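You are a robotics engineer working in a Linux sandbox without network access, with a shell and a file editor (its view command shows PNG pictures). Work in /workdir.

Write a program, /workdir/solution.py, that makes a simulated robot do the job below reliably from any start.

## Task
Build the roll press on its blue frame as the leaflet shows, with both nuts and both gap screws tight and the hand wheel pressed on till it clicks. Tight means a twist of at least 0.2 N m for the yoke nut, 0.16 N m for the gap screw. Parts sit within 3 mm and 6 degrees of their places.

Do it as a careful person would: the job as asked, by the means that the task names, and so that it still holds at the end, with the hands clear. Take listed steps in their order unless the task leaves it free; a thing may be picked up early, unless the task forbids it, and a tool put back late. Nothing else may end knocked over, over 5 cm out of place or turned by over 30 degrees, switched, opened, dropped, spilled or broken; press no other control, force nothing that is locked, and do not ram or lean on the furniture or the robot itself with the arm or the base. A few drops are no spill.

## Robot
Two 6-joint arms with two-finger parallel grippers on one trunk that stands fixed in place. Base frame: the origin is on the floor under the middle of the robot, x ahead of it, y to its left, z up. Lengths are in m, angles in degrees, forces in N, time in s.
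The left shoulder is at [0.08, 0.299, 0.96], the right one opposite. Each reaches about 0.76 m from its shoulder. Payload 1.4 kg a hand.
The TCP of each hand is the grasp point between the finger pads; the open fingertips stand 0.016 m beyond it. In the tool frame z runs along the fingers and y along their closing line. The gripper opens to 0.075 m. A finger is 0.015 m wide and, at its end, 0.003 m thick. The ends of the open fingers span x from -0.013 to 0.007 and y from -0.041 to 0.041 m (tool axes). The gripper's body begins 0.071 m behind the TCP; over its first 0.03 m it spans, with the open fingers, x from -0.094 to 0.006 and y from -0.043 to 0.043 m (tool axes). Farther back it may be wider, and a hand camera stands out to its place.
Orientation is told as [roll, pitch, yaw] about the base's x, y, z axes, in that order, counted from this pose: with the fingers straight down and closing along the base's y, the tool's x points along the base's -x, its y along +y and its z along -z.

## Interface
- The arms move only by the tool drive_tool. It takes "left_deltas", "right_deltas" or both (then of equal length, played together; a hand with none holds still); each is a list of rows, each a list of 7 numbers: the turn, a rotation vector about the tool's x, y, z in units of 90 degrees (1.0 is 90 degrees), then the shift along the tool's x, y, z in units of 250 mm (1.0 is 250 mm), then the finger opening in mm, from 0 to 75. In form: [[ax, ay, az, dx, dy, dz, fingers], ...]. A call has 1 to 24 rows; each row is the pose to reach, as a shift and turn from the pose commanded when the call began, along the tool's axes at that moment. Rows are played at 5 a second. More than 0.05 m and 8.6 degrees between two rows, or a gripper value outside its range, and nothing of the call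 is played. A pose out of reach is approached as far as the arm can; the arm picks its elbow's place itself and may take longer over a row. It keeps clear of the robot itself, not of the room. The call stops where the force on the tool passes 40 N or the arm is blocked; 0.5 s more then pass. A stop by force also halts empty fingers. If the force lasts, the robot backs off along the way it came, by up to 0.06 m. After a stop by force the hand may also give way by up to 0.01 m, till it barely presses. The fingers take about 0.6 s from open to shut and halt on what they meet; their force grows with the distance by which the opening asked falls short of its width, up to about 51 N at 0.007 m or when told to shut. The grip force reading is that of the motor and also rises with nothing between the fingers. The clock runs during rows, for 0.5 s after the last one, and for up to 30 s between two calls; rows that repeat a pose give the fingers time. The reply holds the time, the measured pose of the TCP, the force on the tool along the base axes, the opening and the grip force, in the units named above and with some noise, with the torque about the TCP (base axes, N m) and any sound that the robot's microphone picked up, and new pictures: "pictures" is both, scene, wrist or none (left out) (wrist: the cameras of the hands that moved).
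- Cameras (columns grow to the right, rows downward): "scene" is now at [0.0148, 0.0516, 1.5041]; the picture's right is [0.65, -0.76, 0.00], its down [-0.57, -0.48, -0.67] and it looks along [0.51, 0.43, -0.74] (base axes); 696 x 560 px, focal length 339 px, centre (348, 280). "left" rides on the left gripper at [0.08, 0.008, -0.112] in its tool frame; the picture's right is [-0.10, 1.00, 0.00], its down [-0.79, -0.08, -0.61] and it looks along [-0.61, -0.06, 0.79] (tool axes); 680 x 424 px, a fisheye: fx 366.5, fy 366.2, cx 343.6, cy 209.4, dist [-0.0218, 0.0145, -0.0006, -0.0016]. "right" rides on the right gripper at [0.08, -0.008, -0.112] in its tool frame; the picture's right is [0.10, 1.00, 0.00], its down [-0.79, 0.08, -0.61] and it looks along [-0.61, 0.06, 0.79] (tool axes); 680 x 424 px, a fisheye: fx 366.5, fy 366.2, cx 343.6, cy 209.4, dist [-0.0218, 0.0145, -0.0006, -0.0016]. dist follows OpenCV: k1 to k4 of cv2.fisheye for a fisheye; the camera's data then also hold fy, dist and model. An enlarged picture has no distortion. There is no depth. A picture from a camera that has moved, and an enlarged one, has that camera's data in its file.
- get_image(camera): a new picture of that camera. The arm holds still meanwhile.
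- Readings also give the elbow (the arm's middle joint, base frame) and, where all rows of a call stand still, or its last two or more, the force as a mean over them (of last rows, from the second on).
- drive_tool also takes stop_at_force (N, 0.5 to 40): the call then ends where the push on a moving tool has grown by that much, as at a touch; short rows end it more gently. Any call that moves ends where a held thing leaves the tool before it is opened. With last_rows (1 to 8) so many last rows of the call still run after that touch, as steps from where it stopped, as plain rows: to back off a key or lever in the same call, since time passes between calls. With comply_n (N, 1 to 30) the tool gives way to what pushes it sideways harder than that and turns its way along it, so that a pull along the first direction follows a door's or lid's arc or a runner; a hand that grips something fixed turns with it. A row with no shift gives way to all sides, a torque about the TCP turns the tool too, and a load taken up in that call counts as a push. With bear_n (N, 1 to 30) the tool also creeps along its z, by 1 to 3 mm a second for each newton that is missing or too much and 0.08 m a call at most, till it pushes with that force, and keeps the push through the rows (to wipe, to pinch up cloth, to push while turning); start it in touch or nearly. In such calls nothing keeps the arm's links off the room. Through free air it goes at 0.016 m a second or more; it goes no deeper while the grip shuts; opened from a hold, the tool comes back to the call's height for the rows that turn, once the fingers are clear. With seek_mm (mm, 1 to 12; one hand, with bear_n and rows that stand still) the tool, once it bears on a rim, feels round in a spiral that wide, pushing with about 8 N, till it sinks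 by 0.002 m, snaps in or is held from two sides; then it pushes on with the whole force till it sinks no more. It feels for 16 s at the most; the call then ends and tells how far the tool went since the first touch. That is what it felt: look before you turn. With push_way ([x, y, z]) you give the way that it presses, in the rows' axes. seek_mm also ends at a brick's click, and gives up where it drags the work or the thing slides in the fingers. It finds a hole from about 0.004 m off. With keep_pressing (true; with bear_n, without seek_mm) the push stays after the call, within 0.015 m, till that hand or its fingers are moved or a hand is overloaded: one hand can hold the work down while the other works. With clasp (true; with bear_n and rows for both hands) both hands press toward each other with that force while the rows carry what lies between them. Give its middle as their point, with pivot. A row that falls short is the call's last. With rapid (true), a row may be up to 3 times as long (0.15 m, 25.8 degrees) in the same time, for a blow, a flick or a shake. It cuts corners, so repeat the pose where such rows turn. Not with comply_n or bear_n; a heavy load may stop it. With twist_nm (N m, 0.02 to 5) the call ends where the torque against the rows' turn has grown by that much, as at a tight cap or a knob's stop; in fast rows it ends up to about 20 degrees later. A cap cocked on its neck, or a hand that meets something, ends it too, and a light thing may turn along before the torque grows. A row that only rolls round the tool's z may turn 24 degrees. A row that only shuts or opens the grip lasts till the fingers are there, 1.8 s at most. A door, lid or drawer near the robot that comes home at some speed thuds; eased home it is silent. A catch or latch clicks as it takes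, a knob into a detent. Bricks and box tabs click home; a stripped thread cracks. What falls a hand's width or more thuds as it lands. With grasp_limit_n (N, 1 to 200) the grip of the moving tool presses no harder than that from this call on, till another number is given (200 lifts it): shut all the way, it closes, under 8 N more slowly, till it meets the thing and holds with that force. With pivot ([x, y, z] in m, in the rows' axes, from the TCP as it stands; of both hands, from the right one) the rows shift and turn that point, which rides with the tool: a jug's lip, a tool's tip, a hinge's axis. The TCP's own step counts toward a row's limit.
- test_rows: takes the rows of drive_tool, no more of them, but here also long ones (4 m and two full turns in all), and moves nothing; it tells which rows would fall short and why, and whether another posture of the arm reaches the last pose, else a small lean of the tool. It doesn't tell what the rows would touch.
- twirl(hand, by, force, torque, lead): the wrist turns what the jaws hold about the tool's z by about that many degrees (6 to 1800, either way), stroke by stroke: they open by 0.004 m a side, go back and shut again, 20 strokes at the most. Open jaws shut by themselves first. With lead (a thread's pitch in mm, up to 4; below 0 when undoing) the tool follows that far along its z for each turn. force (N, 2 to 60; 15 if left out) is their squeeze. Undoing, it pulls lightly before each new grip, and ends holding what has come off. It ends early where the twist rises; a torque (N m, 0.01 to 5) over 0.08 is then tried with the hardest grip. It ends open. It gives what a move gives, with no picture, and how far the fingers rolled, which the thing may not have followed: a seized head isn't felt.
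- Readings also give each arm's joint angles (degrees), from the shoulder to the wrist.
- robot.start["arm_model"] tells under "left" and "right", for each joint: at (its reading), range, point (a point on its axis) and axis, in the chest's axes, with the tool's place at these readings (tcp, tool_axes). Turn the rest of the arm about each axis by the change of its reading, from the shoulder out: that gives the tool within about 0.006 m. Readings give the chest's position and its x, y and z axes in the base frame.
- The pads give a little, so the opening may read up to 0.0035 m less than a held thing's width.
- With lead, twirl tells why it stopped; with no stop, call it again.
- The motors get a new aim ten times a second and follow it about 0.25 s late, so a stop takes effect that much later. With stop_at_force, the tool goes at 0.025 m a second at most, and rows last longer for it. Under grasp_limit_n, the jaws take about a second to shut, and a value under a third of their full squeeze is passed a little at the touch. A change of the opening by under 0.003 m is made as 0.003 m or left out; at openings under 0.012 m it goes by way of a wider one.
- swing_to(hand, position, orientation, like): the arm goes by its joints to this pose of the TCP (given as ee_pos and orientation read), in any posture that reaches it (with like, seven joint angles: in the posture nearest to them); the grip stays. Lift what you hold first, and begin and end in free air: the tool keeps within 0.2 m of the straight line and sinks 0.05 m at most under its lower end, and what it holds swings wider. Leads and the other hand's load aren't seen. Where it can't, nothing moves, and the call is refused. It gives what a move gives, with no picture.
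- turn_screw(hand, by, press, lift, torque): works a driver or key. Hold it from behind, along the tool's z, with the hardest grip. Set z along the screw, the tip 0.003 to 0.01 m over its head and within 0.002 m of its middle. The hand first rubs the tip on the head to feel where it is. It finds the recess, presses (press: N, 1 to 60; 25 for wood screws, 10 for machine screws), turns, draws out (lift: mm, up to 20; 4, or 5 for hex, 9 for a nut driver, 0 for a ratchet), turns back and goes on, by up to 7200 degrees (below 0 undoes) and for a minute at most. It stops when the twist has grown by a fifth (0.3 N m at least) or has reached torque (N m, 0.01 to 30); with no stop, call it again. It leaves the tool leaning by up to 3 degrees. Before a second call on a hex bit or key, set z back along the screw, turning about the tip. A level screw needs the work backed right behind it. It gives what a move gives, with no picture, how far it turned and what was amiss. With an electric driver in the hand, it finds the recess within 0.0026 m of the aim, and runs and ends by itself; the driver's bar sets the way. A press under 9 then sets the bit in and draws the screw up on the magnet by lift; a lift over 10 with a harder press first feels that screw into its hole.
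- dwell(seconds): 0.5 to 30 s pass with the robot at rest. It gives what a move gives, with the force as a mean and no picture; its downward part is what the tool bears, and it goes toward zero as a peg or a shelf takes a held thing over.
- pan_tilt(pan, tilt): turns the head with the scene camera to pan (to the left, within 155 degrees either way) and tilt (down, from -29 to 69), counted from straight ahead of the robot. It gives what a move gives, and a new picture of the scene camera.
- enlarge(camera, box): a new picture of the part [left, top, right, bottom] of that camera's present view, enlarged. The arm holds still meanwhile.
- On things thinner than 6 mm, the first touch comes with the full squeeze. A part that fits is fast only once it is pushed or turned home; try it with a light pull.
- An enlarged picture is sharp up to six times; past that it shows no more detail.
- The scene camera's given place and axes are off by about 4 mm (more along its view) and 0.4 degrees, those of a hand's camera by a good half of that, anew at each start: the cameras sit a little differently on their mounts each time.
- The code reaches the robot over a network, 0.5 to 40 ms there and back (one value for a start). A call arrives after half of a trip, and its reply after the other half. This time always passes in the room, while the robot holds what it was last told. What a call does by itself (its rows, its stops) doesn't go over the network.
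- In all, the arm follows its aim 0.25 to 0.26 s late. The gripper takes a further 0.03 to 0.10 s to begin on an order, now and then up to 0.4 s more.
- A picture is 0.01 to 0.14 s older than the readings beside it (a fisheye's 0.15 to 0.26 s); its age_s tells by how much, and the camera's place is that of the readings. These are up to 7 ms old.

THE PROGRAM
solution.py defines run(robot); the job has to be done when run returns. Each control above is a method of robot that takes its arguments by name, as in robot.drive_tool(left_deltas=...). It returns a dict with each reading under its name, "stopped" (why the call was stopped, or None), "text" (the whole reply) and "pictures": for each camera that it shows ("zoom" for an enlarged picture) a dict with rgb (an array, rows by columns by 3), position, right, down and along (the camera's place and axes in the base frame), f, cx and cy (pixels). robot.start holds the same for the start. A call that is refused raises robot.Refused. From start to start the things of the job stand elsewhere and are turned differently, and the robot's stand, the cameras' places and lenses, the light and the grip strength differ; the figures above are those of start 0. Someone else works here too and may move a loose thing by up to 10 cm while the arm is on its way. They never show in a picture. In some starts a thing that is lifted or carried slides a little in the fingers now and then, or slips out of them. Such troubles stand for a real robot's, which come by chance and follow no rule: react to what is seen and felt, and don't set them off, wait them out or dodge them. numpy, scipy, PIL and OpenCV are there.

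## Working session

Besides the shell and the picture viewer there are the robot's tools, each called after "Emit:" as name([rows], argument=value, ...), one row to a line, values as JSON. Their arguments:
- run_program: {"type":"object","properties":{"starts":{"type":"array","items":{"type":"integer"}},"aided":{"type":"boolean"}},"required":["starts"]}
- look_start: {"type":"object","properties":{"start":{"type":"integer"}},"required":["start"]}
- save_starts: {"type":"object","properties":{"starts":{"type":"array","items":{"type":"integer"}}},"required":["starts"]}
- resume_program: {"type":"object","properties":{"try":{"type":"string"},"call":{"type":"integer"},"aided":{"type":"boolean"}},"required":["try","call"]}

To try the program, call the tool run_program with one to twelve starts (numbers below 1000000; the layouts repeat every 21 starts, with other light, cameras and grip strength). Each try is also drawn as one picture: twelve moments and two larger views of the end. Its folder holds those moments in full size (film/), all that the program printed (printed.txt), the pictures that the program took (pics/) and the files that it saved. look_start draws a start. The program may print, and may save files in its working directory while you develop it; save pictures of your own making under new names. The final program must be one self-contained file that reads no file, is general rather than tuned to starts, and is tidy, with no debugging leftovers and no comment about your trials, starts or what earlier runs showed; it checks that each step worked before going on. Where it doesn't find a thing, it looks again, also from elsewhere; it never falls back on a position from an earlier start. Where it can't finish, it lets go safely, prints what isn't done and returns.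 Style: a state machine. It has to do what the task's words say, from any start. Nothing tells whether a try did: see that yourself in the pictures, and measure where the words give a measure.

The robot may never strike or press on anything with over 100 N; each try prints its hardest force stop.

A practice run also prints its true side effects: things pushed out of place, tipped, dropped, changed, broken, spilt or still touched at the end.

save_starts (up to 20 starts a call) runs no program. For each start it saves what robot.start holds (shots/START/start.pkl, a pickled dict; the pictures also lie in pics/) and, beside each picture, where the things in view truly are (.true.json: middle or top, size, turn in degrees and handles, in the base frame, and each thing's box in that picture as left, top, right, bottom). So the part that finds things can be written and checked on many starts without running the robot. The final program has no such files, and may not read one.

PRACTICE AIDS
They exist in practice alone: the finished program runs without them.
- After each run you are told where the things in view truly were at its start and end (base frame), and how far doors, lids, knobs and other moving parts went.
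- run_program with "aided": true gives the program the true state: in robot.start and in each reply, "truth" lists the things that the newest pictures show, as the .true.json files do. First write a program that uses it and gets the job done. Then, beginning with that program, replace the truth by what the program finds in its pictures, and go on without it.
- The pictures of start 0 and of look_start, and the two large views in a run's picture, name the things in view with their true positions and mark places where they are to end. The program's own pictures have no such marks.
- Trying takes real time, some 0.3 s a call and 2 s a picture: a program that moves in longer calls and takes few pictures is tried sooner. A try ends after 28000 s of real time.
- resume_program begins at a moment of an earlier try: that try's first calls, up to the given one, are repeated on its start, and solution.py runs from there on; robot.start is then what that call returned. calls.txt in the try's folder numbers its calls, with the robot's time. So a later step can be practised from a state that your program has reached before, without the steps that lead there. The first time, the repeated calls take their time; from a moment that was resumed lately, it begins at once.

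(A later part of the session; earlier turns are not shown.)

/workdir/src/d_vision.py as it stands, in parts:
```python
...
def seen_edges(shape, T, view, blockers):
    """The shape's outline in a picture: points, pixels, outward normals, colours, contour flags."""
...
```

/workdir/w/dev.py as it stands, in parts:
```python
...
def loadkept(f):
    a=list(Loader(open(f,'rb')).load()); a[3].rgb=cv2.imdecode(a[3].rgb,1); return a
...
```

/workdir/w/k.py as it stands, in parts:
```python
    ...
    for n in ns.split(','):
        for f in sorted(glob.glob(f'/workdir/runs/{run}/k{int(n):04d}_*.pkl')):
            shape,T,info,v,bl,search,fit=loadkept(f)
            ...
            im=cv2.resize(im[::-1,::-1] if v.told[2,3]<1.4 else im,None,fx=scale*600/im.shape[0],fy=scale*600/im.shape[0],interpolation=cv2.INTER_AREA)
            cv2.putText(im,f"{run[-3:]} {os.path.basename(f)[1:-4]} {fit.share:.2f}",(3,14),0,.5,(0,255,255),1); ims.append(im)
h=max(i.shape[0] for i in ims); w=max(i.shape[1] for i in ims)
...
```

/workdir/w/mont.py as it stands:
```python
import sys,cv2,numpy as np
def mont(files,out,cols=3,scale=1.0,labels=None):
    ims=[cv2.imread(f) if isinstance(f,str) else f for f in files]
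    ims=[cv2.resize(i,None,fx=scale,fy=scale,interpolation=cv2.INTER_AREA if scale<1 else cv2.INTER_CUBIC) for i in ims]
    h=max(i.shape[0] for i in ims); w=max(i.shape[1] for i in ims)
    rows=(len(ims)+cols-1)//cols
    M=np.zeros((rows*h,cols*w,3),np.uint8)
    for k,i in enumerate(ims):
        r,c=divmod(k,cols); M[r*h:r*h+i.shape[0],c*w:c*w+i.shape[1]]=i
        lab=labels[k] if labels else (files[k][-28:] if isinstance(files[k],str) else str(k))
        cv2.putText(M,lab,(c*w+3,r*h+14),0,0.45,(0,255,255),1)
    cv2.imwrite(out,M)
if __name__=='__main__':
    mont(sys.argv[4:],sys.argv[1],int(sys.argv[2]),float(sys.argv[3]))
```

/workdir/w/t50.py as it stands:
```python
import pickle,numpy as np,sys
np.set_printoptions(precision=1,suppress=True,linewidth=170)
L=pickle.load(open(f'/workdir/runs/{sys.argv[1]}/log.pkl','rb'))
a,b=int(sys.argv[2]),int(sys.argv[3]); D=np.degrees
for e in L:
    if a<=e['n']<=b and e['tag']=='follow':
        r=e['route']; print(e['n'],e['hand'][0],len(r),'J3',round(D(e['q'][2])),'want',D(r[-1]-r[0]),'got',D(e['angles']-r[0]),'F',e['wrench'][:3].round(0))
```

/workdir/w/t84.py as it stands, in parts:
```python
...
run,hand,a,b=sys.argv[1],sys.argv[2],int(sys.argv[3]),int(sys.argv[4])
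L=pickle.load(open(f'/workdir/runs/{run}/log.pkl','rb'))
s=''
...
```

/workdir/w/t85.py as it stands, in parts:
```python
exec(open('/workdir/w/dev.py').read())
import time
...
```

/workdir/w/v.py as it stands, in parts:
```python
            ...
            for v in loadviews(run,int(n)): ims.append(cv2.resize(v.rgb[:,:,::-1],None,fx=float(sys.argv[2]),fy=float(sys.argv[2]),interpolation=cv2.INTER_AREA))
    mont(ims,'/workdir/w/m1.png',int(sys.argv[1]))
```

Emit:
run_program(starts=[222,223,224,225,226,228,229,230,234,235,237,260])

```text
start 222: the program ran to its end; ended at 2338 s after 1130 calls; force stops 0; side effects: none; picture: runs/045_start222/film.png
truly, at the start (base frame, m): 
truly, at the end (base frame, m): lower roll middle [0.59, 0.015, 0.79], turned -180.0 degrees; long-ended upper roll middle [0.59, 0.005, 0.824], turned 0.0 degrees; press yoke middle [0.59, 0.009, 0.852], turned -90.0 degrees; half bearing middle [0.59, -0.056, 0.781], turned -90.0 degrees; double bearing middle [0.59, 0.076, 0.807], turned -90.0 degrees; half bearing middle [0.59, 0.076, 0.833], turned -90.0 degrees; feed table middle [0.636, 0.01, 0.794], turned -89.0 degrees; half bearing middle [0.59, 0.076, 0.781], turned -90.0 degrees; double bearing middle [0.59, -0.056, 0.807], turned -90.0 degrees; half bearing middle [0.59, -0.056, 0.833], turned -90.0 degrees; feed table middle [0.544, 0.01, 0.794], turned -90.0 degrees; yoke nut middle [0.616, -0.056, 0.867], turned -20.0 degrees; gap screw middle [0.59, 0.075, 0.87], turned -31.0 degrees; yoke nut middle [0.564, 0.076, 0.867], turned -43.0 degrees; gap screw middle [0.59, -0.057, 0.87], turned -43.0 degrees; hand wheel middle [0.59, -0.089, 0.824], turned 0.0 degrees
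The roll press is built.

start 223: the program ran to its end; ended at 3443 s after 1578 calls; force stops 1, the hardest at 40 N; side effects: cal screw0 is still touched; cal nut1 is still touched; cal screw1 is still touched; picture: runs/045_start223/film.png
truly, at the start (base frame, m): lower roll middle [0.458, 0.263, 0.771], turned 3.0 degrees; long-ended upper roll middle [0.53, 0.256, 0.771], turned 3.0 degrees; press yoke middle [0.646, 0.283, 0.746], turned -96.0 degrees; half bearing middle [0.4, 0.126, 0.749], turned -77.0 degrees; double bearing middle [0.475, -0.041, 0.757], turned -52.0 degrees; half bearing middle [0.414, -0.157, 0.749], turned -120.0 degrees; feed table middle [0.735, -0.222, 0.758], turned -108.0 degrees; half bearing middle [0.39, 0.033, 0.749], turned -92.0 degrees; double bearing middle [0.414, -0.06, 0.757], turned -99.0 degrees; half bearing middle [0.449, -0.245, 0.749], turned -87.0 degrees; feed table middle [0.63, -0.258, 0.758], turned -99.0 degrees; yoke nut middle [0.518, -0.14, 0.749], turned -87.0 degrees; gap screw middle [0.59, -0.349, 0.77], turned -109.0 degrees; yoke nut middle [0.442, -0.355, 0.749], turned -78.0 degrees; gap screw middle [0.57, -0.406, 0.77], turned -109.0 degrees; hand wheel middle [0.53, -0.208, 0.776], turned 14.0 degrees
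truly, at the end (base frame, m): lower roll middle [0.59, 0.015, 0.79], turned 180.0 degrees; long-ended upper roll middle [0.59, 0.005, 0.824], turned 0.0 degrees; press yoke middle [0.59, 0.01, 0.852], turned -90.0 degrees; half bearing middle [0.59, 0.076, 0.781], turned -90.0 degrees; double bearing middle [0.59, -0.056, 0.807], turned -90.0 degrees; half bearing middle [0.59, 0.076, 0.833], turned -90.0 degrees; feed table middle [0.735, -0.222, 0.758], turned -108.0 degrees; half bearing middle [0.59, -0.056, 0.781], turned -90.0 degrees; double bearing middle [0.59, 0.076, 0.807], turned -90.0 degrees; half bearing middle [0.59, -0.056, 0.833], turned -90.0 degrees; feed table middle [0.636, 0.009, 0.794], turned -91.0 degrees; yoke nut middle [0.564, 0.076, 0.867], turned -61.0 degrees; gap screw middle [0.59, -0.056, 0.87], turned -72.0 degrees; yoke nut middle [0.616, -0.056, 0.867], turned -50.0 degrees; gap screw middle [0.59, 0.076, 0.87], turned -31.0 degrees; hand wheel middle [0.53, -0.208, 0.776], turned 14.0 degrees
Stopped: the arm is held up on its way. Not done: rear feed table, front feed table, hand wheel.

start 224: the program ran to its end; ended at 2274 s after 1128 calls; force stops 0; side effects: none; picture: runs/045_start224/film.png
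truly, at the start (base frame, m): 
truly, at the end (base frame, m): lower roll middle [0.59, 0.015, 0.789], turned 180.0 degrees; long-ended upper roll middle [0.59, 0.005, 0.824], turned 0.0 degrees; press yoke middle [0.591, 0.009, 0.852], turned -90.0 degrees; half bearing middle [0.59, 0.076, 0.781], turned -90.0 degrees; double bearing middle [0.59, 0.076, 0.807], turned -90.0 degrees; half bearing middle [0.59, 0.076, 0.833], turned -90.0 degrees; feed table middle [0.636, 0.01, 0.794], turned -91.0 degrees; half bearing middle [0.59, -0.056, 0.781], turned -90.0 degrees; double bearing middle [0.59, -0.056, 0.807], turned -90.0 degrees; half bearing middle [0.59, -0.056, 0.833], turned -90.0 degrees; feed table middle [0.544, 0.01, 0.794], turned -91.0 degrees; yoke nut middle [0.564, 0.076, 0.867], turned -44.0 degrees; gap screw middle [0.591, -0.057, 0.87], turned -10.0 degrees; yoke nut middle [0.616, -0.056, 0.867], turned -65.0 degrees; gap screw middle [0.591, 0.075, 0.87], turned -6.0 degrees; hand wheel middle [0.59, -0.089, 0.824], turned 0.0 degrees
The roll press is built.

start 225: the program ran to its end; ended at 2217 s after 1110 calls; force stops 0; side effects: none; picture: runs/045_start225/film.png
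truly, at the start (base frame, m): lower roll middle [0.412, 0.341, 0.771], turned -12.0 degrees; long-ended upper roll middle [0.48, 0.316, 0.771], turned -12.0 degrees; press yoke middle [0.638, 0.262, 0.746], turned -113.0 degrees; half bearing middle [0.5, 0.151, 0.749], turned -104.0 degrees; double bearing middle [0.523, -0.119, 0.757], turned -113.0 degrees; half bearing middle [0.404, -0.167, 0.749], turned -110.0 degrees; feed table middle [0.621, -0.158, 0.758], turned -123.0 degrees; half bearing middle [0.425, 0.019, 0.749], turned -124.0 degrees; double bearing middle [0.427, -0.041, 0.757], turned -93.0 degrees; half bearing middle [0.389, -0.273, 0.749], turned -101.0 degrees; feed table middle [0.618, -0.242, 0.758], turned -120.0 degrees; yoke nut middle [0.41, -0.222, 0.749], turned -96.0 degrees; gap screw middle [0.575, -0.321, 0.77], turned -85.0 degrees; yoke nut middle [0.496, -0.376, 0.749], turned -78.0 degrees; gap screw middle [0.58, -0.381, 0.77], turned -85.0 degrees; hand wheel middle [0.53, -0.21, 0.776], turned 10.0 degrees
truly, at the end (base frame, m): lower roll middle [0.59, 0.015, 0.789], turned -180.0 degrees; long-ended upper roll middle [0.59, 0.005, 0.824], turned 0.0 degrees; press yoke middle [0.59, 0.01, 0.852], turned -90.0 degrees; half bearing middle [0.59, 0.075, 0.781], turned -90.0 degrees; half bearing middle [0.59, 0.076, 0.833], turned -90.0 degrees; half bearing middle [0.59, -0.056, 0.781], turned -90.0 degrees; double bearing middle [0.59, 0.076, 0.807], turned -90.0 degrees; half bearing middle [0.59, -0.056, 0.833], turned -90.0 degrees; feed table middle [0.544, 0.01, 0.794], turned -89.0 degrees; yoke nut middle [0.564, 0.076, 0.867], turned -42.0 degrees; gap screw middle [0.591, 0.076, 0.87], turned -89.0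 degrees; yoke nut middle [0.616, -0.056, 0.867], turned -53.0 degrees; gap screw middle [0.59, -0.056, 0.87], turned -44.0 degrees; hand wheel middle [0.59, -0.089, 0.824], turned 0.0 degrees
The roll press is built.

start 226: the program ran to its end; ended at 2485 s after 1234 calls; force stops 0; side effects: none; picture: runs/045_start226/film.png
truly, at the start (base frame, m): lower roll middle [0.411, 0.263, 0.771], turned -2.0 degrees; long-ended upper roll middle [0.483, 0.25, 0.771], turned -2.0 degrees; press yoke middle [0.636, 0.252, 0.746], turned -81.0 degrees; half bearing middle [0.447, 0.077, 0.749], turned -66.0 degrees; double bearing middle [0.396, -0.047, 0.757], turned -118.0 degrees; half bearing middle [0.413, -0.211, 0.749], turned -76.0 degrees; feed table middle [0.726, -0.231, 0.758], turned -93.0 degrees; half bearing middle [0.483, -0.076, 0.749], turned -85.0 degrees; double bearing middle [0.407, -0.12, 0.757], turned -74.0 degrees; half bearing middle [0.453, -0.328, 0.749], turned -83.0 degrees; feed table middle [0.574, -0.269, 0.758], turned -92.0 degrees; yoke nut middle [0.411, -0.282, 0.749], turned -61.0 degrees; gap screw middle [0.586, -0.355, 0.77], turned -99.0 degrees; yoke nut middle [0.507, -0.291, 0.749], turned -74.0 degrees; gap screw middle [0.576, -0.414, 0.77], turned -99.0 degrees; hand wheel middle [0.502, -0.174, 0.776], turned 20.0 degrees
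truly, at the end (base frame, m): lower roll middle [0.59, 0.015, 0.789], turned 180.0 degrees; long-ended upper roll middle [0.59, 0.005, 0.824], turned 0.0 degrees; press yoke middle [0.59, 0.009, 0.852], turned -90.0 degrees; half bearing middle [0.59, -0.056, 0.781], turned -90.0 degrees; double bearing middle [0.59, -0.056, 0.807], turned -90.0 degrees; half bearing middle [0.59, 0.076, 0.833], turned -90.0 degrees; feed table middle [0.544, 0.01, 0.794], turned -90.0 degrees; half bearing middle [0.59, 0.076, 0.781], turned -90.0 degrees; double bearing middle [0.59, 0.076, 0.807], turned -90.0 degrees; half bearing middle [0.59, -0.056, 0.833], turned -90.0 degrees; feed table middle [0.636, 0.01, 0.794], turned -90.0 degrees; yoke nut middle [0.616, -0.056, 0.867], turned -36.0 degrees; gap screw middle [0.59, 0.075, 0.87], turned -31.0 degrees; yoke nut middle [0.564, 0.076, 0.867], turned -32.0 degrees; gap screw middle [0.59, -0.057, 0.87], turned -50.0 degrees; hand wheel middle [0.59, -0.089, 0.824], turned 0.0 degrees
The roll press is built.

start 228: the program ran to its end; ended at 2929 s after 1373 calls; force stops 2, the hardest at 41 N; side effects: none; picture: runs/045_start228/film.png
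truly, at the start (base frame, m): 
truly, at the end (base frame, m): lower roll middle [0.59, 0.016, 0.789], turned -180.0 degrees; long-ended upper roll middle [0.59, 0.004, 0.824], turned 0.0 degrees; press yoke middle [0.59, 0.009, 0.852], turned -90.0 degrees; half bearing middle [0.59, 0.076, 0.781], turned -90.0 degrees; half bearing middle [0.59, 0.076, 0.833], turned -90.0 degrees; feed table middle [0.7, -0.189, 0.758], turned -106.0 degrees; half bearing middle [0.59, -0.056, 0.781], turned -90.0 degrees; double bearing middle [0.59, 0.076, 0.807], turned -90.0 degrees; half bearing middle [0.59, -0.057, 0.833], turned -90.0 degrees; feed table middle [0.737, 0.021, 0.756], turned -45.0 degrees; gap screw middle [0.59, -0.057, 0.87], turned -40.0 degrees; yoke nut middle [0.564, 0.076, 0.867], turned -59.0 degrees; gap screw middle [0.59, 0.075, 0.87], turned 10.0 degrees; hand wheel middle [0.547, -0.184, 0.776], turned -4.0 degrees
Stopped: the arm is held up on its way. Not done: rear feed table, front feed table, hand wheel.

start 229: the program ran to its end; ended at 3095 s after 1888 calls; force stops 0; side effects: none; picture: runs/045_start229/film.png
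truly, at the start (base frame, m): lower roll middle [0.451, 0.333, 0.771], turned -21.0 degrees; long-ended upper roll middle [0.515, 0.298, 0.771], turned -20.0 degrees; press yoke middle [0.669, 0.261, 0.746], turned -67.0 degrees; half bearing middle [0.472, 0.07, 0.749], turned -80.0 degrees; double bearing middle [0.396, -0.079, 0.757], turned -81.0 degrees; half bearing middle [0.416, -0.195, 0.749], turned -103.0 degrees; feed table middle [0.696, -0.217, 0.758], turned -121.0 degrees; half bearing middle [0.412, -0.027, 0.749], turned -61.0 degrees; double bearing middle [0.462, -0.137, 0.757], turned -90.0 degrees; half bearing middle [0.409, -0.281, 0.749], turned -69.0 degrees; feed table middle [0.665, -0.352, 0.758], turned -62.0 degrees; yoke nut middle [0.522, -0.226, 0.749], turned -98.0 degrees; gap screw middle [0.559, -0.345, 0.77], turned -92.0 degrees; yoke nut middle [0.463, -0.376, 0.749], turned -66.0 degrees; gap screw middle [0.558, -0.405, 0.77], turned -92.0 degrees; hand wheel middle [0.589, -0.212, 0.776], turned -6.0 degrees
truly, at the end (base frame, m): lower roll middle [0.59, 0.014, 0.789], turned 0.0 degrees; long-ended upper roll middle [0.59, 0.004, 0.824], turned 0.0 degrees; press yoke middle [0.59, 0.009, 0.852], turned -90.0 degrees; half bearing middle [0.59, 0.076, 0.781], turned -90.0 degrees; double bearing middle [0.59, 0.075, 0.807], turned -90.0 degrees; half bearing middle [0.59, 0.076, 0.833], turned -90.0 degrees; feed table middle [0.638, 0.024, 0.826], turned -28.0 degrees; half bearing middle [0.59, -0.056, 0.781], turned -90.0 degrees; double bearing middle [0.59, -0.056, 0.807], turned -90.0 degrees; half bearing middle [0.59, -0.056, 0.833], turned -90.0 degrees; yoke nut middle [0.564, 0.076, 0.867], turned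 -60.0 degrees; gap screw middle [0.589, -0.057, 0.87], turned -43.0 degrees; yoke nut middle [0.616, -0.056, 0.867], turned -41.0 degrees; gap screw middle [0.59, 0.075, 0.87], turned -93.0 degrees; hand wheel middle [0.589, -0.212, 0.776], turned -6.0 degrees
Stopped: no arm can bring the rear feed table to its place. Not done: rear feed table, front feed table, hand wheel.

start 230: the program ran to its end; ended at 462 s after 322 calls; force stops 0; side effects: none; picture: runs/045_start230/film.png
truly, at the start (base frame, m): 
truly, at the end (base frame, m): 
Stopped: the fingers do not get round the half bearing. Not done: left lower half bearing, right lower half bearing, lower roll, left double bearing, right double bearing, upper roll, left upper half bearing, right upper half bearing, yoke, left yoke nut, right yoke nut, left gap screw, right gap screw, rear feed table, front feed table, hand wheel.

start 234: the program ran to its end; ended at 3149 s after 1786 calls; force stops 0; side effects: none; picture: runs/045_start234/film.png
truly, at the start (base frame, m): lower roll middle [0.436, 0.344, 0.771], turned -9.0 degrees; long-ended upper roll middle [0.505, 0.322, 0.771], turned -9.0 degrees; press yoke middle [0.701, 0.244, 0.746], turned -97.0 degrees; half bearing middle [0.445, 0.138, 0.749], turned -90.0 degrees; double bearing middle [0.4, -0.058, 0.757], turned -110.0 degrees; half bearing middle [0.454, -0.197, 0.749], turned -65.0 degrees; feed table middle [0.653, -0.219, 0.758], turned -114.0 degrees; half bearing middle [0.43, 0.073, 0.749], turned -85.0 degrees; double bearing middle [0.407, -0.14, 0.757], turned -99.0 degrees; half bearing middle [0.449, -0.259, 0.749], turned -113.0 degrees; feed table middle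 [0.736, -0.34, 0.758], turned -52.0 degrees; yoke nut middle [0.56, -0.281, 0.749], turned -52.0 degrees; gap screw middle [0.568, -0.349, 0.77], turned -86.0 degrees; yoke nut middle [0.509, -0.273, 0.749], turned -79.0 degrees; gap screw middle [0.572, -0.408, 0.77], turned -86.0 degrees; hand wheel middle [0.564, -0.193, 0.776], turned 20.0 degrees
truly, at the end (base frame, m): lower roll middle [0.59, 0.015, 0.789], turned -180.0 degrees; long-ended upper roll middle [0.59, 0.005, 0.824], turned 0.0 degrees; press yoke middle [0.59, 0.009, 0.852], turned -90.0 degrees; half bearing middle [0.59, 0.076, 0.781], turned -90.0 degrees; double bearing middle [0.59, -0.057, 0.807], turned -90.0 degrees; half bearing middle [0.59, 0.076, 0.833], turned -90.0 degrees; feed table middle [0.636, 0.01, 0.794], turned -90.0 degrees; half bearing middle [0.59, -0.056, 0.781], turned -90.0 degrees; double bearing middle [0.59, 0.076, 0.807], turned -90.0 degrees; half bearing middle [0.59, -0.056, 0.833], turned -90.0 degrees; feed table middle [0.544, 0.01, 0.794], turned -90.0 degrees; yoke nut middle [0.616, -0.056, 0.867], turned -27.0 degrees; gap screw middle [0.59, 0.075, 0.87], turned -31.0 degrees; yoke nut middle [0.564, 0.076, 0.867], turned -37.0 degrees; gap screw middle [0.59, -0.057, 0.87], turned -49.0 degrees; hand wheel middle [0.59, -0.089, 0.824], turned 0.0 degrees
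The roll press is built.

start 235: the program ran to its end; ended at 2336 s after 1122 calls; force stops 0; side effects: none; picture: runs/045_start235/film.png
truly, at the start (base frame, m): lower roll middle [0.442, 0.271, 0.771], turned 8.0 degrees; long-ended upper roll middle [0.515, 0.271, 0.771], turned 9.0 degrees; press yoke middle [0.71, 0.173, 0.746], turned -81.0 degrees; half bearing middle [0.438, 0.14, 0.749], turned -71.0 degrees; double bearing middle [0.407, -0.031, 0.757], turned -72.0 degrees; half bearing middle [0.427, -0.216, 0.749], turned -125.0 degrees; feed table middle [0.712, -0.184, 0.758], turned -86.0 degrees; half bearing middle [0.481, 0.049, 0.749], turned -88.0 degrees; double bearing middle [0.423, -0.1, 0.757], turned -113.0 degrees; half bearing middle [0.431, -0.331, 0.749], turned -73.0 degrees; feed table middle [0.587, -0.198, 0.758], turned -81.0 degrees; yoke nut middle [0.446, -0.281, 0.749], turned -96.0 degrees; gap screw middle [0.586, -0.354, 0.77], turned -88.0 degrees; yoke nut middle [0.552, -0.272, 0.749], turned -112.0 degrees; gap screw middle [0.588, -0.414, 0.77], turned -88.0 degrees; hand wheel middle [0.5, -0.145, 0.776], turned 11.0 degrees
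truly, at the end (base frame, m): lower roll middle [0.59, 0.015, 0.79], turned -180.0 degrees; long-ended upper roll middle [0.59, 0.005, 0.824], turned 0.0 degrees; press yoke middle [0.591, 0.01, 0.852], turned -90.0 degrees; half bearing middle [0.59, 0.076, 0.781], turned -90.0 degrees; double bearing middle [0.59, 0.076, 0.807], turned -90.0 degrees; half bearing middle [0.59, 0.076, 0.833], turned -90.0 degrees; feed table middle [0.544, 0.01, 0.794], turned -90.0 degrees; half bearing middle [0.59, -0.057, 0.781], turned -90.0 degrees; double bearing middle [0.59, -0.056, 0.807], turned 90.0 degrees; half bearing middle [0.59, -0.056, 0.833], turned -90.0 degrees; feed table middle [0.636, 0.009, 0.794], turned -90.0 degrees; yoke nut middle [0.564, 0.076, 0.867], turned -49.0 degrees; gap screw middle [0.591, 0.076, 0.87], turned -92.0 degrees; yoke nut middle [0.616, -0.056, 0.867], turned -88.0 degrees; gap screw middle [0.591, -0.056, 0.87], turned -43.0 degrees; hand wheel middle [0.59, -0.089, 0.824], turned 0.0 degrees
The roll press is built.

start 237: the program ran to its end; ended at 2554 s after 1376 calls; force stops 1, the hardest at 40 N; side effects: none; picture: runs/045_start237/film.png
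truly, at the start (base frame, m): 
truly, at the end (base frame, m): lower roll middle [0.59, 0.015, 0.79], turned 0.0 degrees; long-ended upper roll middle [0.59, 0.004, 0.824], turned 180.0 degrees; press yoke middle [0.59, 0.01, 0.852], turned -90.0 degrees; half bearing middle [0.59, 0.076, 0.781], turned -90.0 degrees; double bearing middle [0.59, -0.056, 0.807], turned -90.0 degrees; half bearing middle [0.59, 0.076, 0.833], turned -90.0 degrees; feed table middle [0.636, 0.01, 0.794], turned -88.0 degrees; half bearing middle [0.59, -0.056, 0.781], turned -90.0 degrees; double bearing middle [0.59, 0.076, 0.807], turned -90.0 degrees; half bearing middle [0.59, -0.056, 0.833], turned -90.0 degrees; feed table middle [0.736, -0.109, 0.756], turned -12.0 degrees; yoke nut middle [0.564, 0.076, 0.867], turned -36.0 degrees; gap screw middle [0.59, 0.076, 0.87], turned -30.0 degrees; yoke nut middle [0.616, -0.056, 0.867], turned -73.0 degrees; gap screw middle [0.59, -0.056, 0.87], turned -44.0 degrees; hand wheel middle [0.517, -0.154, 0.776], turned -16.0 degrees
Stopped: no arm can bring the front feed table to its place. Not done: front feed table, hand wheel.

start 260: the program ran to its end; ended at 1958 s after 1072 calls; force stops 0; side effects: none; picture: runs/045_start260/film.png
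truly, at the start (base frame, m): lower roll middle [0.073, 0.504, 0.771], turned 45.0 degrees; long-ended upper roll middle [0.131, 0.548, 0.771], turned 45.0 degrees; press yoke middle [0.353, 0.639, 0.746], turned -70.0 degrees; half bearing middle [0.244, 0.532, 0.749], turned -52.0 degrees; double bearing middle [0.331, 0.299, 0.757], turned -65.0 degrees; half bearing middle [0.453, 0.282, 0.749], turned -69.0 degrees; feed table middle [0.678, 0.323, 0.758], turned -15.0 degrees; half bearing middle [0.244, 0.423, 0.749], turned -81.0 degrees; double bearing middle [0.374, 0.206, 0.757], turned -21.0 degrees; half bearing middle [0.487, 0.072, 0.749], turned -75.0 degrees; feed table middle [0.703, 0.226, 0.758], turned -21.0 degrees; yoke nut middle [0.542, 0.22, 0.749], turned -49.0 degrees; gap screw middle [0.65, 0.151, 0.77], turned -29.0 degrees; yoke nut middle [0.606, 0.228, 0.749], turned -21.0 degrees; gap screw middle [0.702, 0.122, 0.77], turned -29.0 degrees; hand wheel middle [0.553, 0.357, 0.776], turned 58.0 degrees
truly, at the end (base frame, m): lower roll middle [0.408, 0.426, 0.789], turned 45.0 degrees; long-ended upper roll middle [0.413, 0.421, 0.824], turned -135.0 degrees; press yoke middle [0.411, 0.424, 0.852], turned -45.0 degrees; half bearing middle [0.364, 0.471, 0.781], turned -45.0 degrees; double bearing middle [0.457, 0.377, 0.807], turned -45.0 degrees; half bearing middle [0.457, 0.377, 0.833], turned -45.0 degrees; feed table middle [0.443, 0.456, 0.794], turned -45.0 degrees; half bearing middle [0.457, 0.377, 0.781], turned -45.0 degrees; double bearing middle [0.363, 0.471, 0.807], turned -45.0 degrees; half bearing middle [0.363, 0.471, 0.833], turned -45.0 degrees; feed table middle [0.378, 0.392, 0.794], turned -45.0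 degrees; yoke nut middle [0.345, 0.453, 0.867], turned -77.0 degrees; gap screw middle [0.364, 0.471, 0.87], turned -35.0 degrees; yoke nut middle [0.475, 0.396, 0.867], turned 37.0 degrees; gap screw middle [0.457, 0.378, 0.87], turned -56.0 degrees; hand wheel middle [0.48, 0.354, 0.824], turned -135.0 degrees
The roll press is built.
```

```bash
cd /workdir; grep -n "TROUBLE\|STOPPED" runs/045_*/notes.txt | grep -v "blocked" | cut -c10-170 | sed 's/notes.txt:[0-9]*://' | awk '{k=$1 substr($0,index($0,"]")); c[k]++; if(c[k]<=1) print}' | cut -c1-150
```

```text
start222/[939 2060s] TROUBLE the feed table is not where it was seen
start222/[1018 2186s] TROUBLE the feed table is not where it was seen
start223/[1322 2468s] TROUBLE the rear feed table does not go in
start223/[1334 2499s] TROUBLE the arm is held up on its way
start223/[1349 2547s] TROUBLE the arm is held up on its way
start223/[1372 2640s] TROUBLE the arm is held up on its way
start223/[1397 2746s] TROUBLE the arm is held up on its way
start223/[1424 2856s] TROUBLE the arm is held up on its way
start223/[1449 2957s] TROUBLE the arm is held up on its way
start223/[1472 3050s] TROUBLE the arm is held up on its way
start223/[1493 3133s] TROUBLE the arm is held up on its way
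start223/[1512 3202s] TROUBLE the arm is held up on its way
start223/[1514 3206s] STOPPED drive_tool stopped in row 4 (right hand): the force on the tool changed by as much as was asked; the commanded pose n
start223/[1522 3223s] STOPPED drive_tool stopped in row 11 (right hand): the force on the tool passed its limit at 40 N (the readings are from afte
start223/[1537 3285s] TROUBLE the arm is held up on its way
start223/[1556 3357s] TROUBLE the arm is held up on its way
start223/[1578 3443s] TROUBLE the arm is held up on its way
start224/[59 100s] TROUBLE the half bearing is not where it was seen
start224/[452 667s] TROUBLE the fingers do not get round the yoke nut
start224/[952 2041s] STOPPED drive_tool stopped in row 12 (right hand): the held thing left the tool; the commanded pose is now the measured one
start224/[952 2041s] TROUBLE a part slipped out of the fingers
start225/[98 160s] STOPPED drive_tool stopped in row 7 (right hand): the held thing left the tool; the commanded pose is now the measured one
start225/[98 160s] TROUBLE a part slipped out of the fingers
start225/[309 471s] STOPPED drive_tool stopped in row 5 (left hand): the held thing left the tool; the commanded pose is now the measured one
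start225/[309 471s] TROUBLE a part slipped out of the fingers
start225/[361 549s] STOPPED drive_tool stopped in row 7 (right hand): the held thing left the tool; the commanded pose is now the measured one
start225/[361 549s] TROUBLE a part slipped out of the fingers
start228/[1062 2225s] TROUBLE the rear feed table has slid in the fingers
start228/[1219 2399s] TROUBLE the rear feed table does not go in
start228/[1230 2422s] TROUBLE the arm is held up on its way
start228/[1239 2439s] TROUBLE the arm is held up on its way
start228/[1249 2460s] TROUBLE the arm is held up on its way
start228/[1265 2515s] TROUBLE the arm is held up on its way
start228/[1290 2621s] TROUBLE the arm is held up on its way
start228/[1314 2717s] TROUBLE the arm is held up on its way
start228/[1334 2796s] TROUBLE the arm is held up on its way
start228/[1353 2868s] TROUBLE the arm is held up on its way
start228/[1355 2871s] STOPPED drive_tool stopped in row 2 (right hand): the force on the tool changed by as much as was asked; the commanded pose n
start228/[1362 2886s] STOPPED drive_tool stopped in row 9 (right hand): the force on the tool passed its limit at 41 N (the readings are from after
start228/[1364 2889s] STOPPED drive_tool stopped in row 10 (right hand): the force on the tool passed its limit at 40 N (the readings are from afte
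start229/[1072 2133s] TROUBLE the right gap screw is not tight
start229/[1626 2782s] TROUBLE the rear feed table cannot be lined up
start229/[1739 2925s] TROUBLE the rear feed table cannot be lined up
start229/[1847 3054s] STOPPED drive_tool stopped in row 4 (left hand): the held thing left the tool; the commanded pose is now the measured one
start229/[1847 3054s] TROUBLE a part slipped out of the fingers
start229/[1852 3059s] STOPPED drive_tool stopped in row 3 (left hand): the held thing left the tool; the commanded pose is now the measured one
start229/[1872 3088s] TROUBLE no arm can bring the rear feed table to its place
start229/[1880 3088s] TROUBLE no arm can bring the rear feed table to its place
start229/[1888 3088s] TROUBLE no arm can bring the rear feed table to its place
start230/[77 120s] TROUBLE the fingers do not get round the half bearing
start230/[113 170s] TROUBLE the fingers do not get round the half bearing
start230/[148 217s] TROUBLE the fingers do not get round the half bearing
start230/[183 264s] TROUBLE the fingers do not get round the half bearing
start230/[218 311s] TROUBLE the fingers do not get round the half bearing
start230/[253 358s] TROUBLE the fingers do not get round the half bearing
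start230/[283 403s] STOPPED drive_tool stopped in row 8 (left hand): the held thing left the tool; the commanded pose is now the measured one
start230/[283 403s] TROUBLE a part slipped out of the fingers
start230/[319 453s] TROUBLE the fingers do not get round the half bearing
start234/[696 1133s] TROUBLE the left yoke nut is not tight
start234/[1579 2865s] TROUBLE the rear feed table has slid in the fingers
start234/[1662 2986s] TROUBLE the feed table is not where it was seen
start234/[1682 3011s] TROUBLE the feed table is not where it was seen
start235/[235 372s] STOPPED drive_tool stopped in row 6 (right hand): the held thing left the tool; the commanded pose is now the measured one
start235/[235 372s] TROUBLE a part slipped out of the fingers
start235/[260 416s] STOPPED drive_tool stopped in row 9 (left hand): the held thing left the tool; the commanded pose is now the measured one
start235/[260 416s] TROUBLE a part slipped out of the fingers
start235/[456 706s] TROUBLE the yoke nut is not where it was seen
start237/[412 617s] STOPPED drive_tool stopped in row 14 (left hand): the force on the tool passed its limit at 40 N (the readings are from after t
start237/[443 654s] TROUBLE the yoke is not seen in the fingers
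start237/[1045 2196s] TROUBLE the rear feed table has slid in the fingers
start237/[1317 2520s] STOPPED drive_tool stopped in row 13 (right hand): the held thing left the tool; the commanded pose is now the measured one
start237/[1317 2520s] TROUBLE a part slipped out of the fingers
start237/[1328 2529s] TROUBLE no arm can bring the front feed table to its place
start237/[1336 2529s] TROUBLE no arm can bring the front feed table to its place
start237/[1344 2529s] TROUBLE no arm can bring the front feed table to its place
start237/[1352 2529s] TROUBLE no arm can bring the front feed table to its place
start237/[1360 2529s] TROUBLE no arm can bring the front feed table to its place
start237/[1368 2529s] TROUBLE no arm can bring the front feed table to its place
start237/[1376 2529s] TROUBLE no arm can bring the front feed table to its place
start260/[909 1737s] STOPPED drive_tool stopped in row 20 (left hand): the held thing left the tool; the commanded pose is now the measured one
start260/[909 1737s] TROUBLE a part slipped out of the fingers
start260/[970 1824s] STOPPED drive_tool stopped in row 21 (left hand): the held thing left the tool; the commanded pose is now the measured one
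start260/[970 1824s] TROUBLE a part slipped out of the fingers
```

```bash
cd /workdir && export OMP_NUM_THREADS=1; sed -n 1,75p runs/045_start230/notes.txt | cut -c1-190 | grep -v "stock\|== " | head -40; python3 w/t50.py 045_start230 56 77
```

```text
[4 4s] leaflet 0.396
[4 4s] frame [0.59 0.01 0.73] -0.223
[19 24s]   locate 0.79 [ 4.13 -0.46  2.23 -0.48 -0.98  0.98] chi 0.2
[23 31s]   locate 0.71 [ 0.44 -3.16  0.78 -0.32 -0.2  -0.07] chi 1.4
[27 38s]   locate 0.8 [-1.59 -3.51  0.19  0.09 -0.11 -0.33] chi 2.2
[31 44s]   locate 0.83 [ 1.11  0.27  2.25  0.09 -0.1   0.19] chi 1.3
[39 62s]   locate 0.82 [-3.74  4.26  2.27  0.41  0.28  2.03] chi 0.6
[43 68s]   locate 0.88 [-1.48  3.64 -0.36  0.08 -0.07  0.3 ] chi 1.8
[47 75s]   locate 0.8 [ 0.51  2.72  1.31  0.12 -0.09  0.06] chi 1.4
[51 81s]   locate 0.81 [ 1.55  0.97  0.47 -0.03 -0.15 -0.05] chi 0.5
[51 81s] calibrated [('left', array([ 5.55, -1.09,  3.18]), array([-0.22,  0.18,  0.6 ,  0.65, -0.35, -1.06])), ('right', array([-2.94,  4.58,  0.8 ]), array([-0.48,  0.25,  0.34, -0.53,  0.
[51 81s] plan left lower half bearing left  (1.5, [('l', 73)], 1) [ 0.5   0.07 -0.87] [ 0.5   0.   -0.87] 22.5
[59 100s]   locate 0.88 [ 0.51  1.15 -0.78  0.01  0.19 -0.37] chi 0.6
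[59 100s] part half bearing 0.88 [ 0.33  0.84 -0.02  0.01  0.14 -0.39]
[63 104s]   locate 0.92 [-1.96 -1.43  0.23  0.09  0.35 -0.09] chi 1.1
[63 104s] part half bearing 0.92 [-1.43 -1.04  0.07  0.07  0.26 -0.06]
[77 120s]   settled 14 2.3 [ 1.97 -2.31 -1.5  -0.14 -0.86 -0.03]
[77 120s] TROUBLE the fingers do not get round the half bearing
[90 129s] plan left lower half bearing left  (1.6, [('l', 33)], 0) [ 0.5   0.07 -0.87] [ 0.5   0.   -0.87] 26.25
[95 149s]   locate 0.88 [ 1.17  1.44 -0.16  0.    0.15 -0.29] chi 0.4
[95 149s] part half bearing 0.88 [ 0.81  0.98  0.01 -0.    0.12 -0.32]
[99 154s]   locate 0.89 [-2.36 -1.4  -0.27  0.08  0.32 -0.25] chi 1.2
[99 154s] part half bearing 0.89 [-1.77 -0.96 -0.01  0.06  0.24 -0.22]
[113 170s]   settled 14 1.88 [ 1.27 -1.21 -2.05  0.09 -1.05 -0.05]
[113 170s] TROUBLE the fingers do not get round the half bearing
[126 178s] plan left lower half bearing left  (1.7, [('l', 161)], 4) [ 0.5   0.07 -0.87] [ 0.5   0.   -0.87] 18.75
[131 198s]   locate 0.89 [ 0.98  1.04 -0.13 -0.01  0.13 -0.45] chi 0.3
[131 198s] part half bearing 0.89 [ 0.7   0.72  0.01 -0.01  0.1  -0.47]
[134 201s]   locate 0.92 [-1.66 -0.9  -0.31  0.07  0.2   0.04] chi 0.7
[134 201s] part half bearing 0.92 [-1.3  -0.61 -0.04  0.06  0.15  0.07]
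[148 217s]   settled 14 2.89 [ 3.64 -1.92 -0.88 -0.51 -1.3   0.06]
[148 217s] TROUBLE the fingers do not get round the half bearing
[161 225s] plan left lower half bearing left  (1.8, [('l', 74)], 2) [ 0.57  0.08 -0.82] [ 0.57  0.   -0.82] 22.5
[166 245s]   locate 0.89 [ 1.27  1.37  0.25 -0.01  0.11 -0.35] chi 0.4
[166 245s] part half bearing 0.89 [ 0.9   0.93  0.02 -0.01  0.09 -0.38]
[169 248s]   locate 0.93 [-2.17 -1.01 -0.25  0.13  0.17  0.06] chi 0.9
[169 248s] part half bearing 0.93 [-1.68 -0.69 -0.04  0.09  0.13  0.09]
[183 264s]   settled 14 3.34 [ 3.28 -3.03 -2.   -0.71 -1.21  0.2 ]
[183 264s] TROUBLE the fingers do not get round the half bearing
[196 272s] plan left lower half bearing left  (1.9, [('l', 34)], 0) [ 0.57  0.08 -0.82] [ 0.57  0.   -0.82] 26.25
57 l 28 J3 102 want [114.   26.1   7.1 -42.7  19.7  40.5] got [114.3  26.5   7.  -42.3  19.6  40.8] F [-2.  1.  0.]
60 l 2 J3 102 want [-0.5 -0.4  0.3 -0.8 -0.2 -0.8] got [-0.4 -0.   0.1 -0.5 -0.1 -0.7] F [ 0. -0.  0.]
61 l 5 J3 104 want [-0.2  4.9  1.8 -7.  -0.1 -0.1] got [-0.1  4.4  1.8 -5.8 -0.3 -0.4] F [-3.  1.  3.]
64 l 2 J3 104 want [ 0.   0.4  0.  -1.  -0.4  0.4] got [ 0.   0.  -0.   0.  -0.1  0. ] F [-1.  0.  3.]
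65 l 2 J3 104 want [ 0.   0.4  0.  -0.9 -0.4  0.4] got [ 0.  -0.   0.  -0.1 -0.  -0. ] F [-3.  2.  3.]
66 l 2 J3 104 want [ 0.   0.4  0.  -0.9 -0.3  0.4] got [ 0.  0.  0. -0. -0.  0.] F [-2.  1.  5.]
67 l 2 J3 104 want [ 0.   0.4  0.  -0.9 -0.3  0.3] got [ 0.  -0.   0.   0.  -0.   0.2] F [-4.  2.  5.]
68 l 2 J3 104 want [ 0.   0.4  0.  -0.9 -0.3  0.1] got [ 0.   0.  -0.   0.1  0.   0. ] F [-4.  2.  5.]
69 l 2 J3 104 want [ 0.   0.4  0.  -0.9 -0.3  0.1] got [ 0.   0.  -0.1  0.1 -0.   0.1] F [-3.  3.  6.]
70 l 2 J3 104 want [ 0.   0.3  0.  -0.9 -0.3  0. ] got [ 0.  -0.  -0.  -0.  -0.1 -0. ] F [-3.  3.  6.]
71 l 2 J3 104 want [ 0.   0.4  0.  -0.9 -0.2  0.1] got [ 0.  0. -0. -0.  0.  0.] F [-3.  2.  6.]
72 l 2 J3 104 want [ 0.   0.4  0.  -0.9 -0.2  0.1] got [ 0.  -0.   0.   0.   0.   0.1] F [-3.  2.  6.]
73 l 2 J3 104 want [ 0.   0.4  0.  -0.9 -0.2  0. ] got [ 0.  0. -0.  0.  0.  0.] F [-3.  3.  6.]
74 l 2 J3 104 want [ 0.   0.4  0.  -0.9 -0.3  0. ] got [ 0.  0.  0.  0. -0.  0.] F [-3.  2.  7.]
75 l 2 J3 104 want [ 0.   0.3  0.  -1.  -0.2  0. ] got [ 0. -0.  0.  0. -0.  0.] F [-3.  2.  7.]
76 l 2 J3 104 want [ 0.   0.3  0.  -1.  -0.2  0. ] got [ 0.   0.  -0.   0.  -0.  -0.1] F [-4.  3.  6.]
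77 l 2 J3 104 want [ 0.   0.3  0.  -1.  -0.2  0. ] got [ 0.   0.  -0.   0.1  0.   0.1] F [-3.  2.  7.]
```

```bash
cd /workdir && export OMP_NUM_THREADS=1; grep "calibrated" runs/045_start230/notes.txt | cut -c1-330; cat > w/t86.py <<'E'
"""t86 cols scale RUN:ckcall:picture ... draws the hand model on kept pictures"""
exec(open('/workdir/w/dev.py').read())
ims=[]
for a in sys.argv[3:]:
    run,ns=a.split(':')
    L=pickle.load(open(f'/workdir/runs/{run}/log.pkl','rb'))
    for n in ns.split(','):
        for f in sorted(glob.glob(f'/workdir/runs/{run}/k{int(n):04d}_*.pkl'))[:1]:
            shape,T,info,v,bl,search,fit=loadkept(f)
            hand=[b for b in bl if hasattr(b[0],'key')][0]
            im=(255*(v.rgb/255)**.6).astype(np.uint8)[:,:,::-1].copy()
            for sh,P,col in ((hand[0],hand[1],(0,0,255)),(shape,fit.T,(0,255,0))):
                for q in seen_edges(sh,P,v,[])[1]: cv2.circle(im,(int(q[0]*16),int(q[1]*16)),14,col,-1,cv2.LINE_AA,4)
            s=float(sys.argv[2])*600/im.shape[0]
            im=cv2.resize(im[::-1,::-1],None,fx=s,fy=s,interpolation=cv2.INTER_AREA)
            cv2.putText(im,f"{run[-3:]} {os.path.basename(f)[1:-4]} {fit.share:.2f}",(3,14),0,.5,(0,255,255),1); ims.append(im)
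cols=int(sys.argv[1]); h=max(i.shape[0] for i in ims); w=max(i.shape[1] for i in ims)
ims=[cv2.copyMakeBorder(i,0,h-i.shape[0],0,w-i.shape[1],0) for i in ims]; ims+=[ims[0]*0]*(-len(ims)%cols)
cv2.imwrite('/workdir/w/m1.png',np.vstack([np.hstack(ims[i:i+cols]) for i in range(0,len(ims),cols)]))
E
python3 w/t86.py 3 1 045_start230:63,99,169; grep -n "def gripper_shape" -A45 src/c_models.py
```

```text
[51 81s] calibrated [('left', array([ 5.55, -1.09,  3.18]), array([-0.22,  0.18,  0.6 ,  0.65, -0.35, -1.06])), ('right', array([-2.94,  4.58,  0.8 ]), array([-0.48,  0.25,  0.34, -0.53,  0.73,  1.58]))]
147:def gripper_shape(hand, h, with_camera):
148-    s = Shape(3.0)
149-    for i in (-1, 1):
150-        cuts = [[(x, i * (h + y), z) for x, y in ((x0, y0), (x1, y0), (x1, y1), (x0, y1))] for z, x0, x1, y0, y1 in FINGER]
151-        for a, b in zip(cuts, cuts[1:]):
152-            s.hull(a, b, "black", edges=False)
153-    s.box((-95, 6.8), (-44, 44), (-88, -62), "black", edges=False)
154-    s.box((-93, -15), (-29, 29), (-150, -88), "black", edges=False)
155-    s.box((-82, -6), (-38, 38), (-215, -150), "black", edges=False)
156-    if with_camera:
157-        y = 7.5 * SIDE[hand]
158-        s.box((-15, 75), (y - 5, y + 5), (-129, -119), "black", edges=False)
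159-        s.prism(polygon(4, 16, (83, -124)), y - 12, y + 12, "black", edges=False, axes=(0, 2, 1))
160-    return s.done()
```

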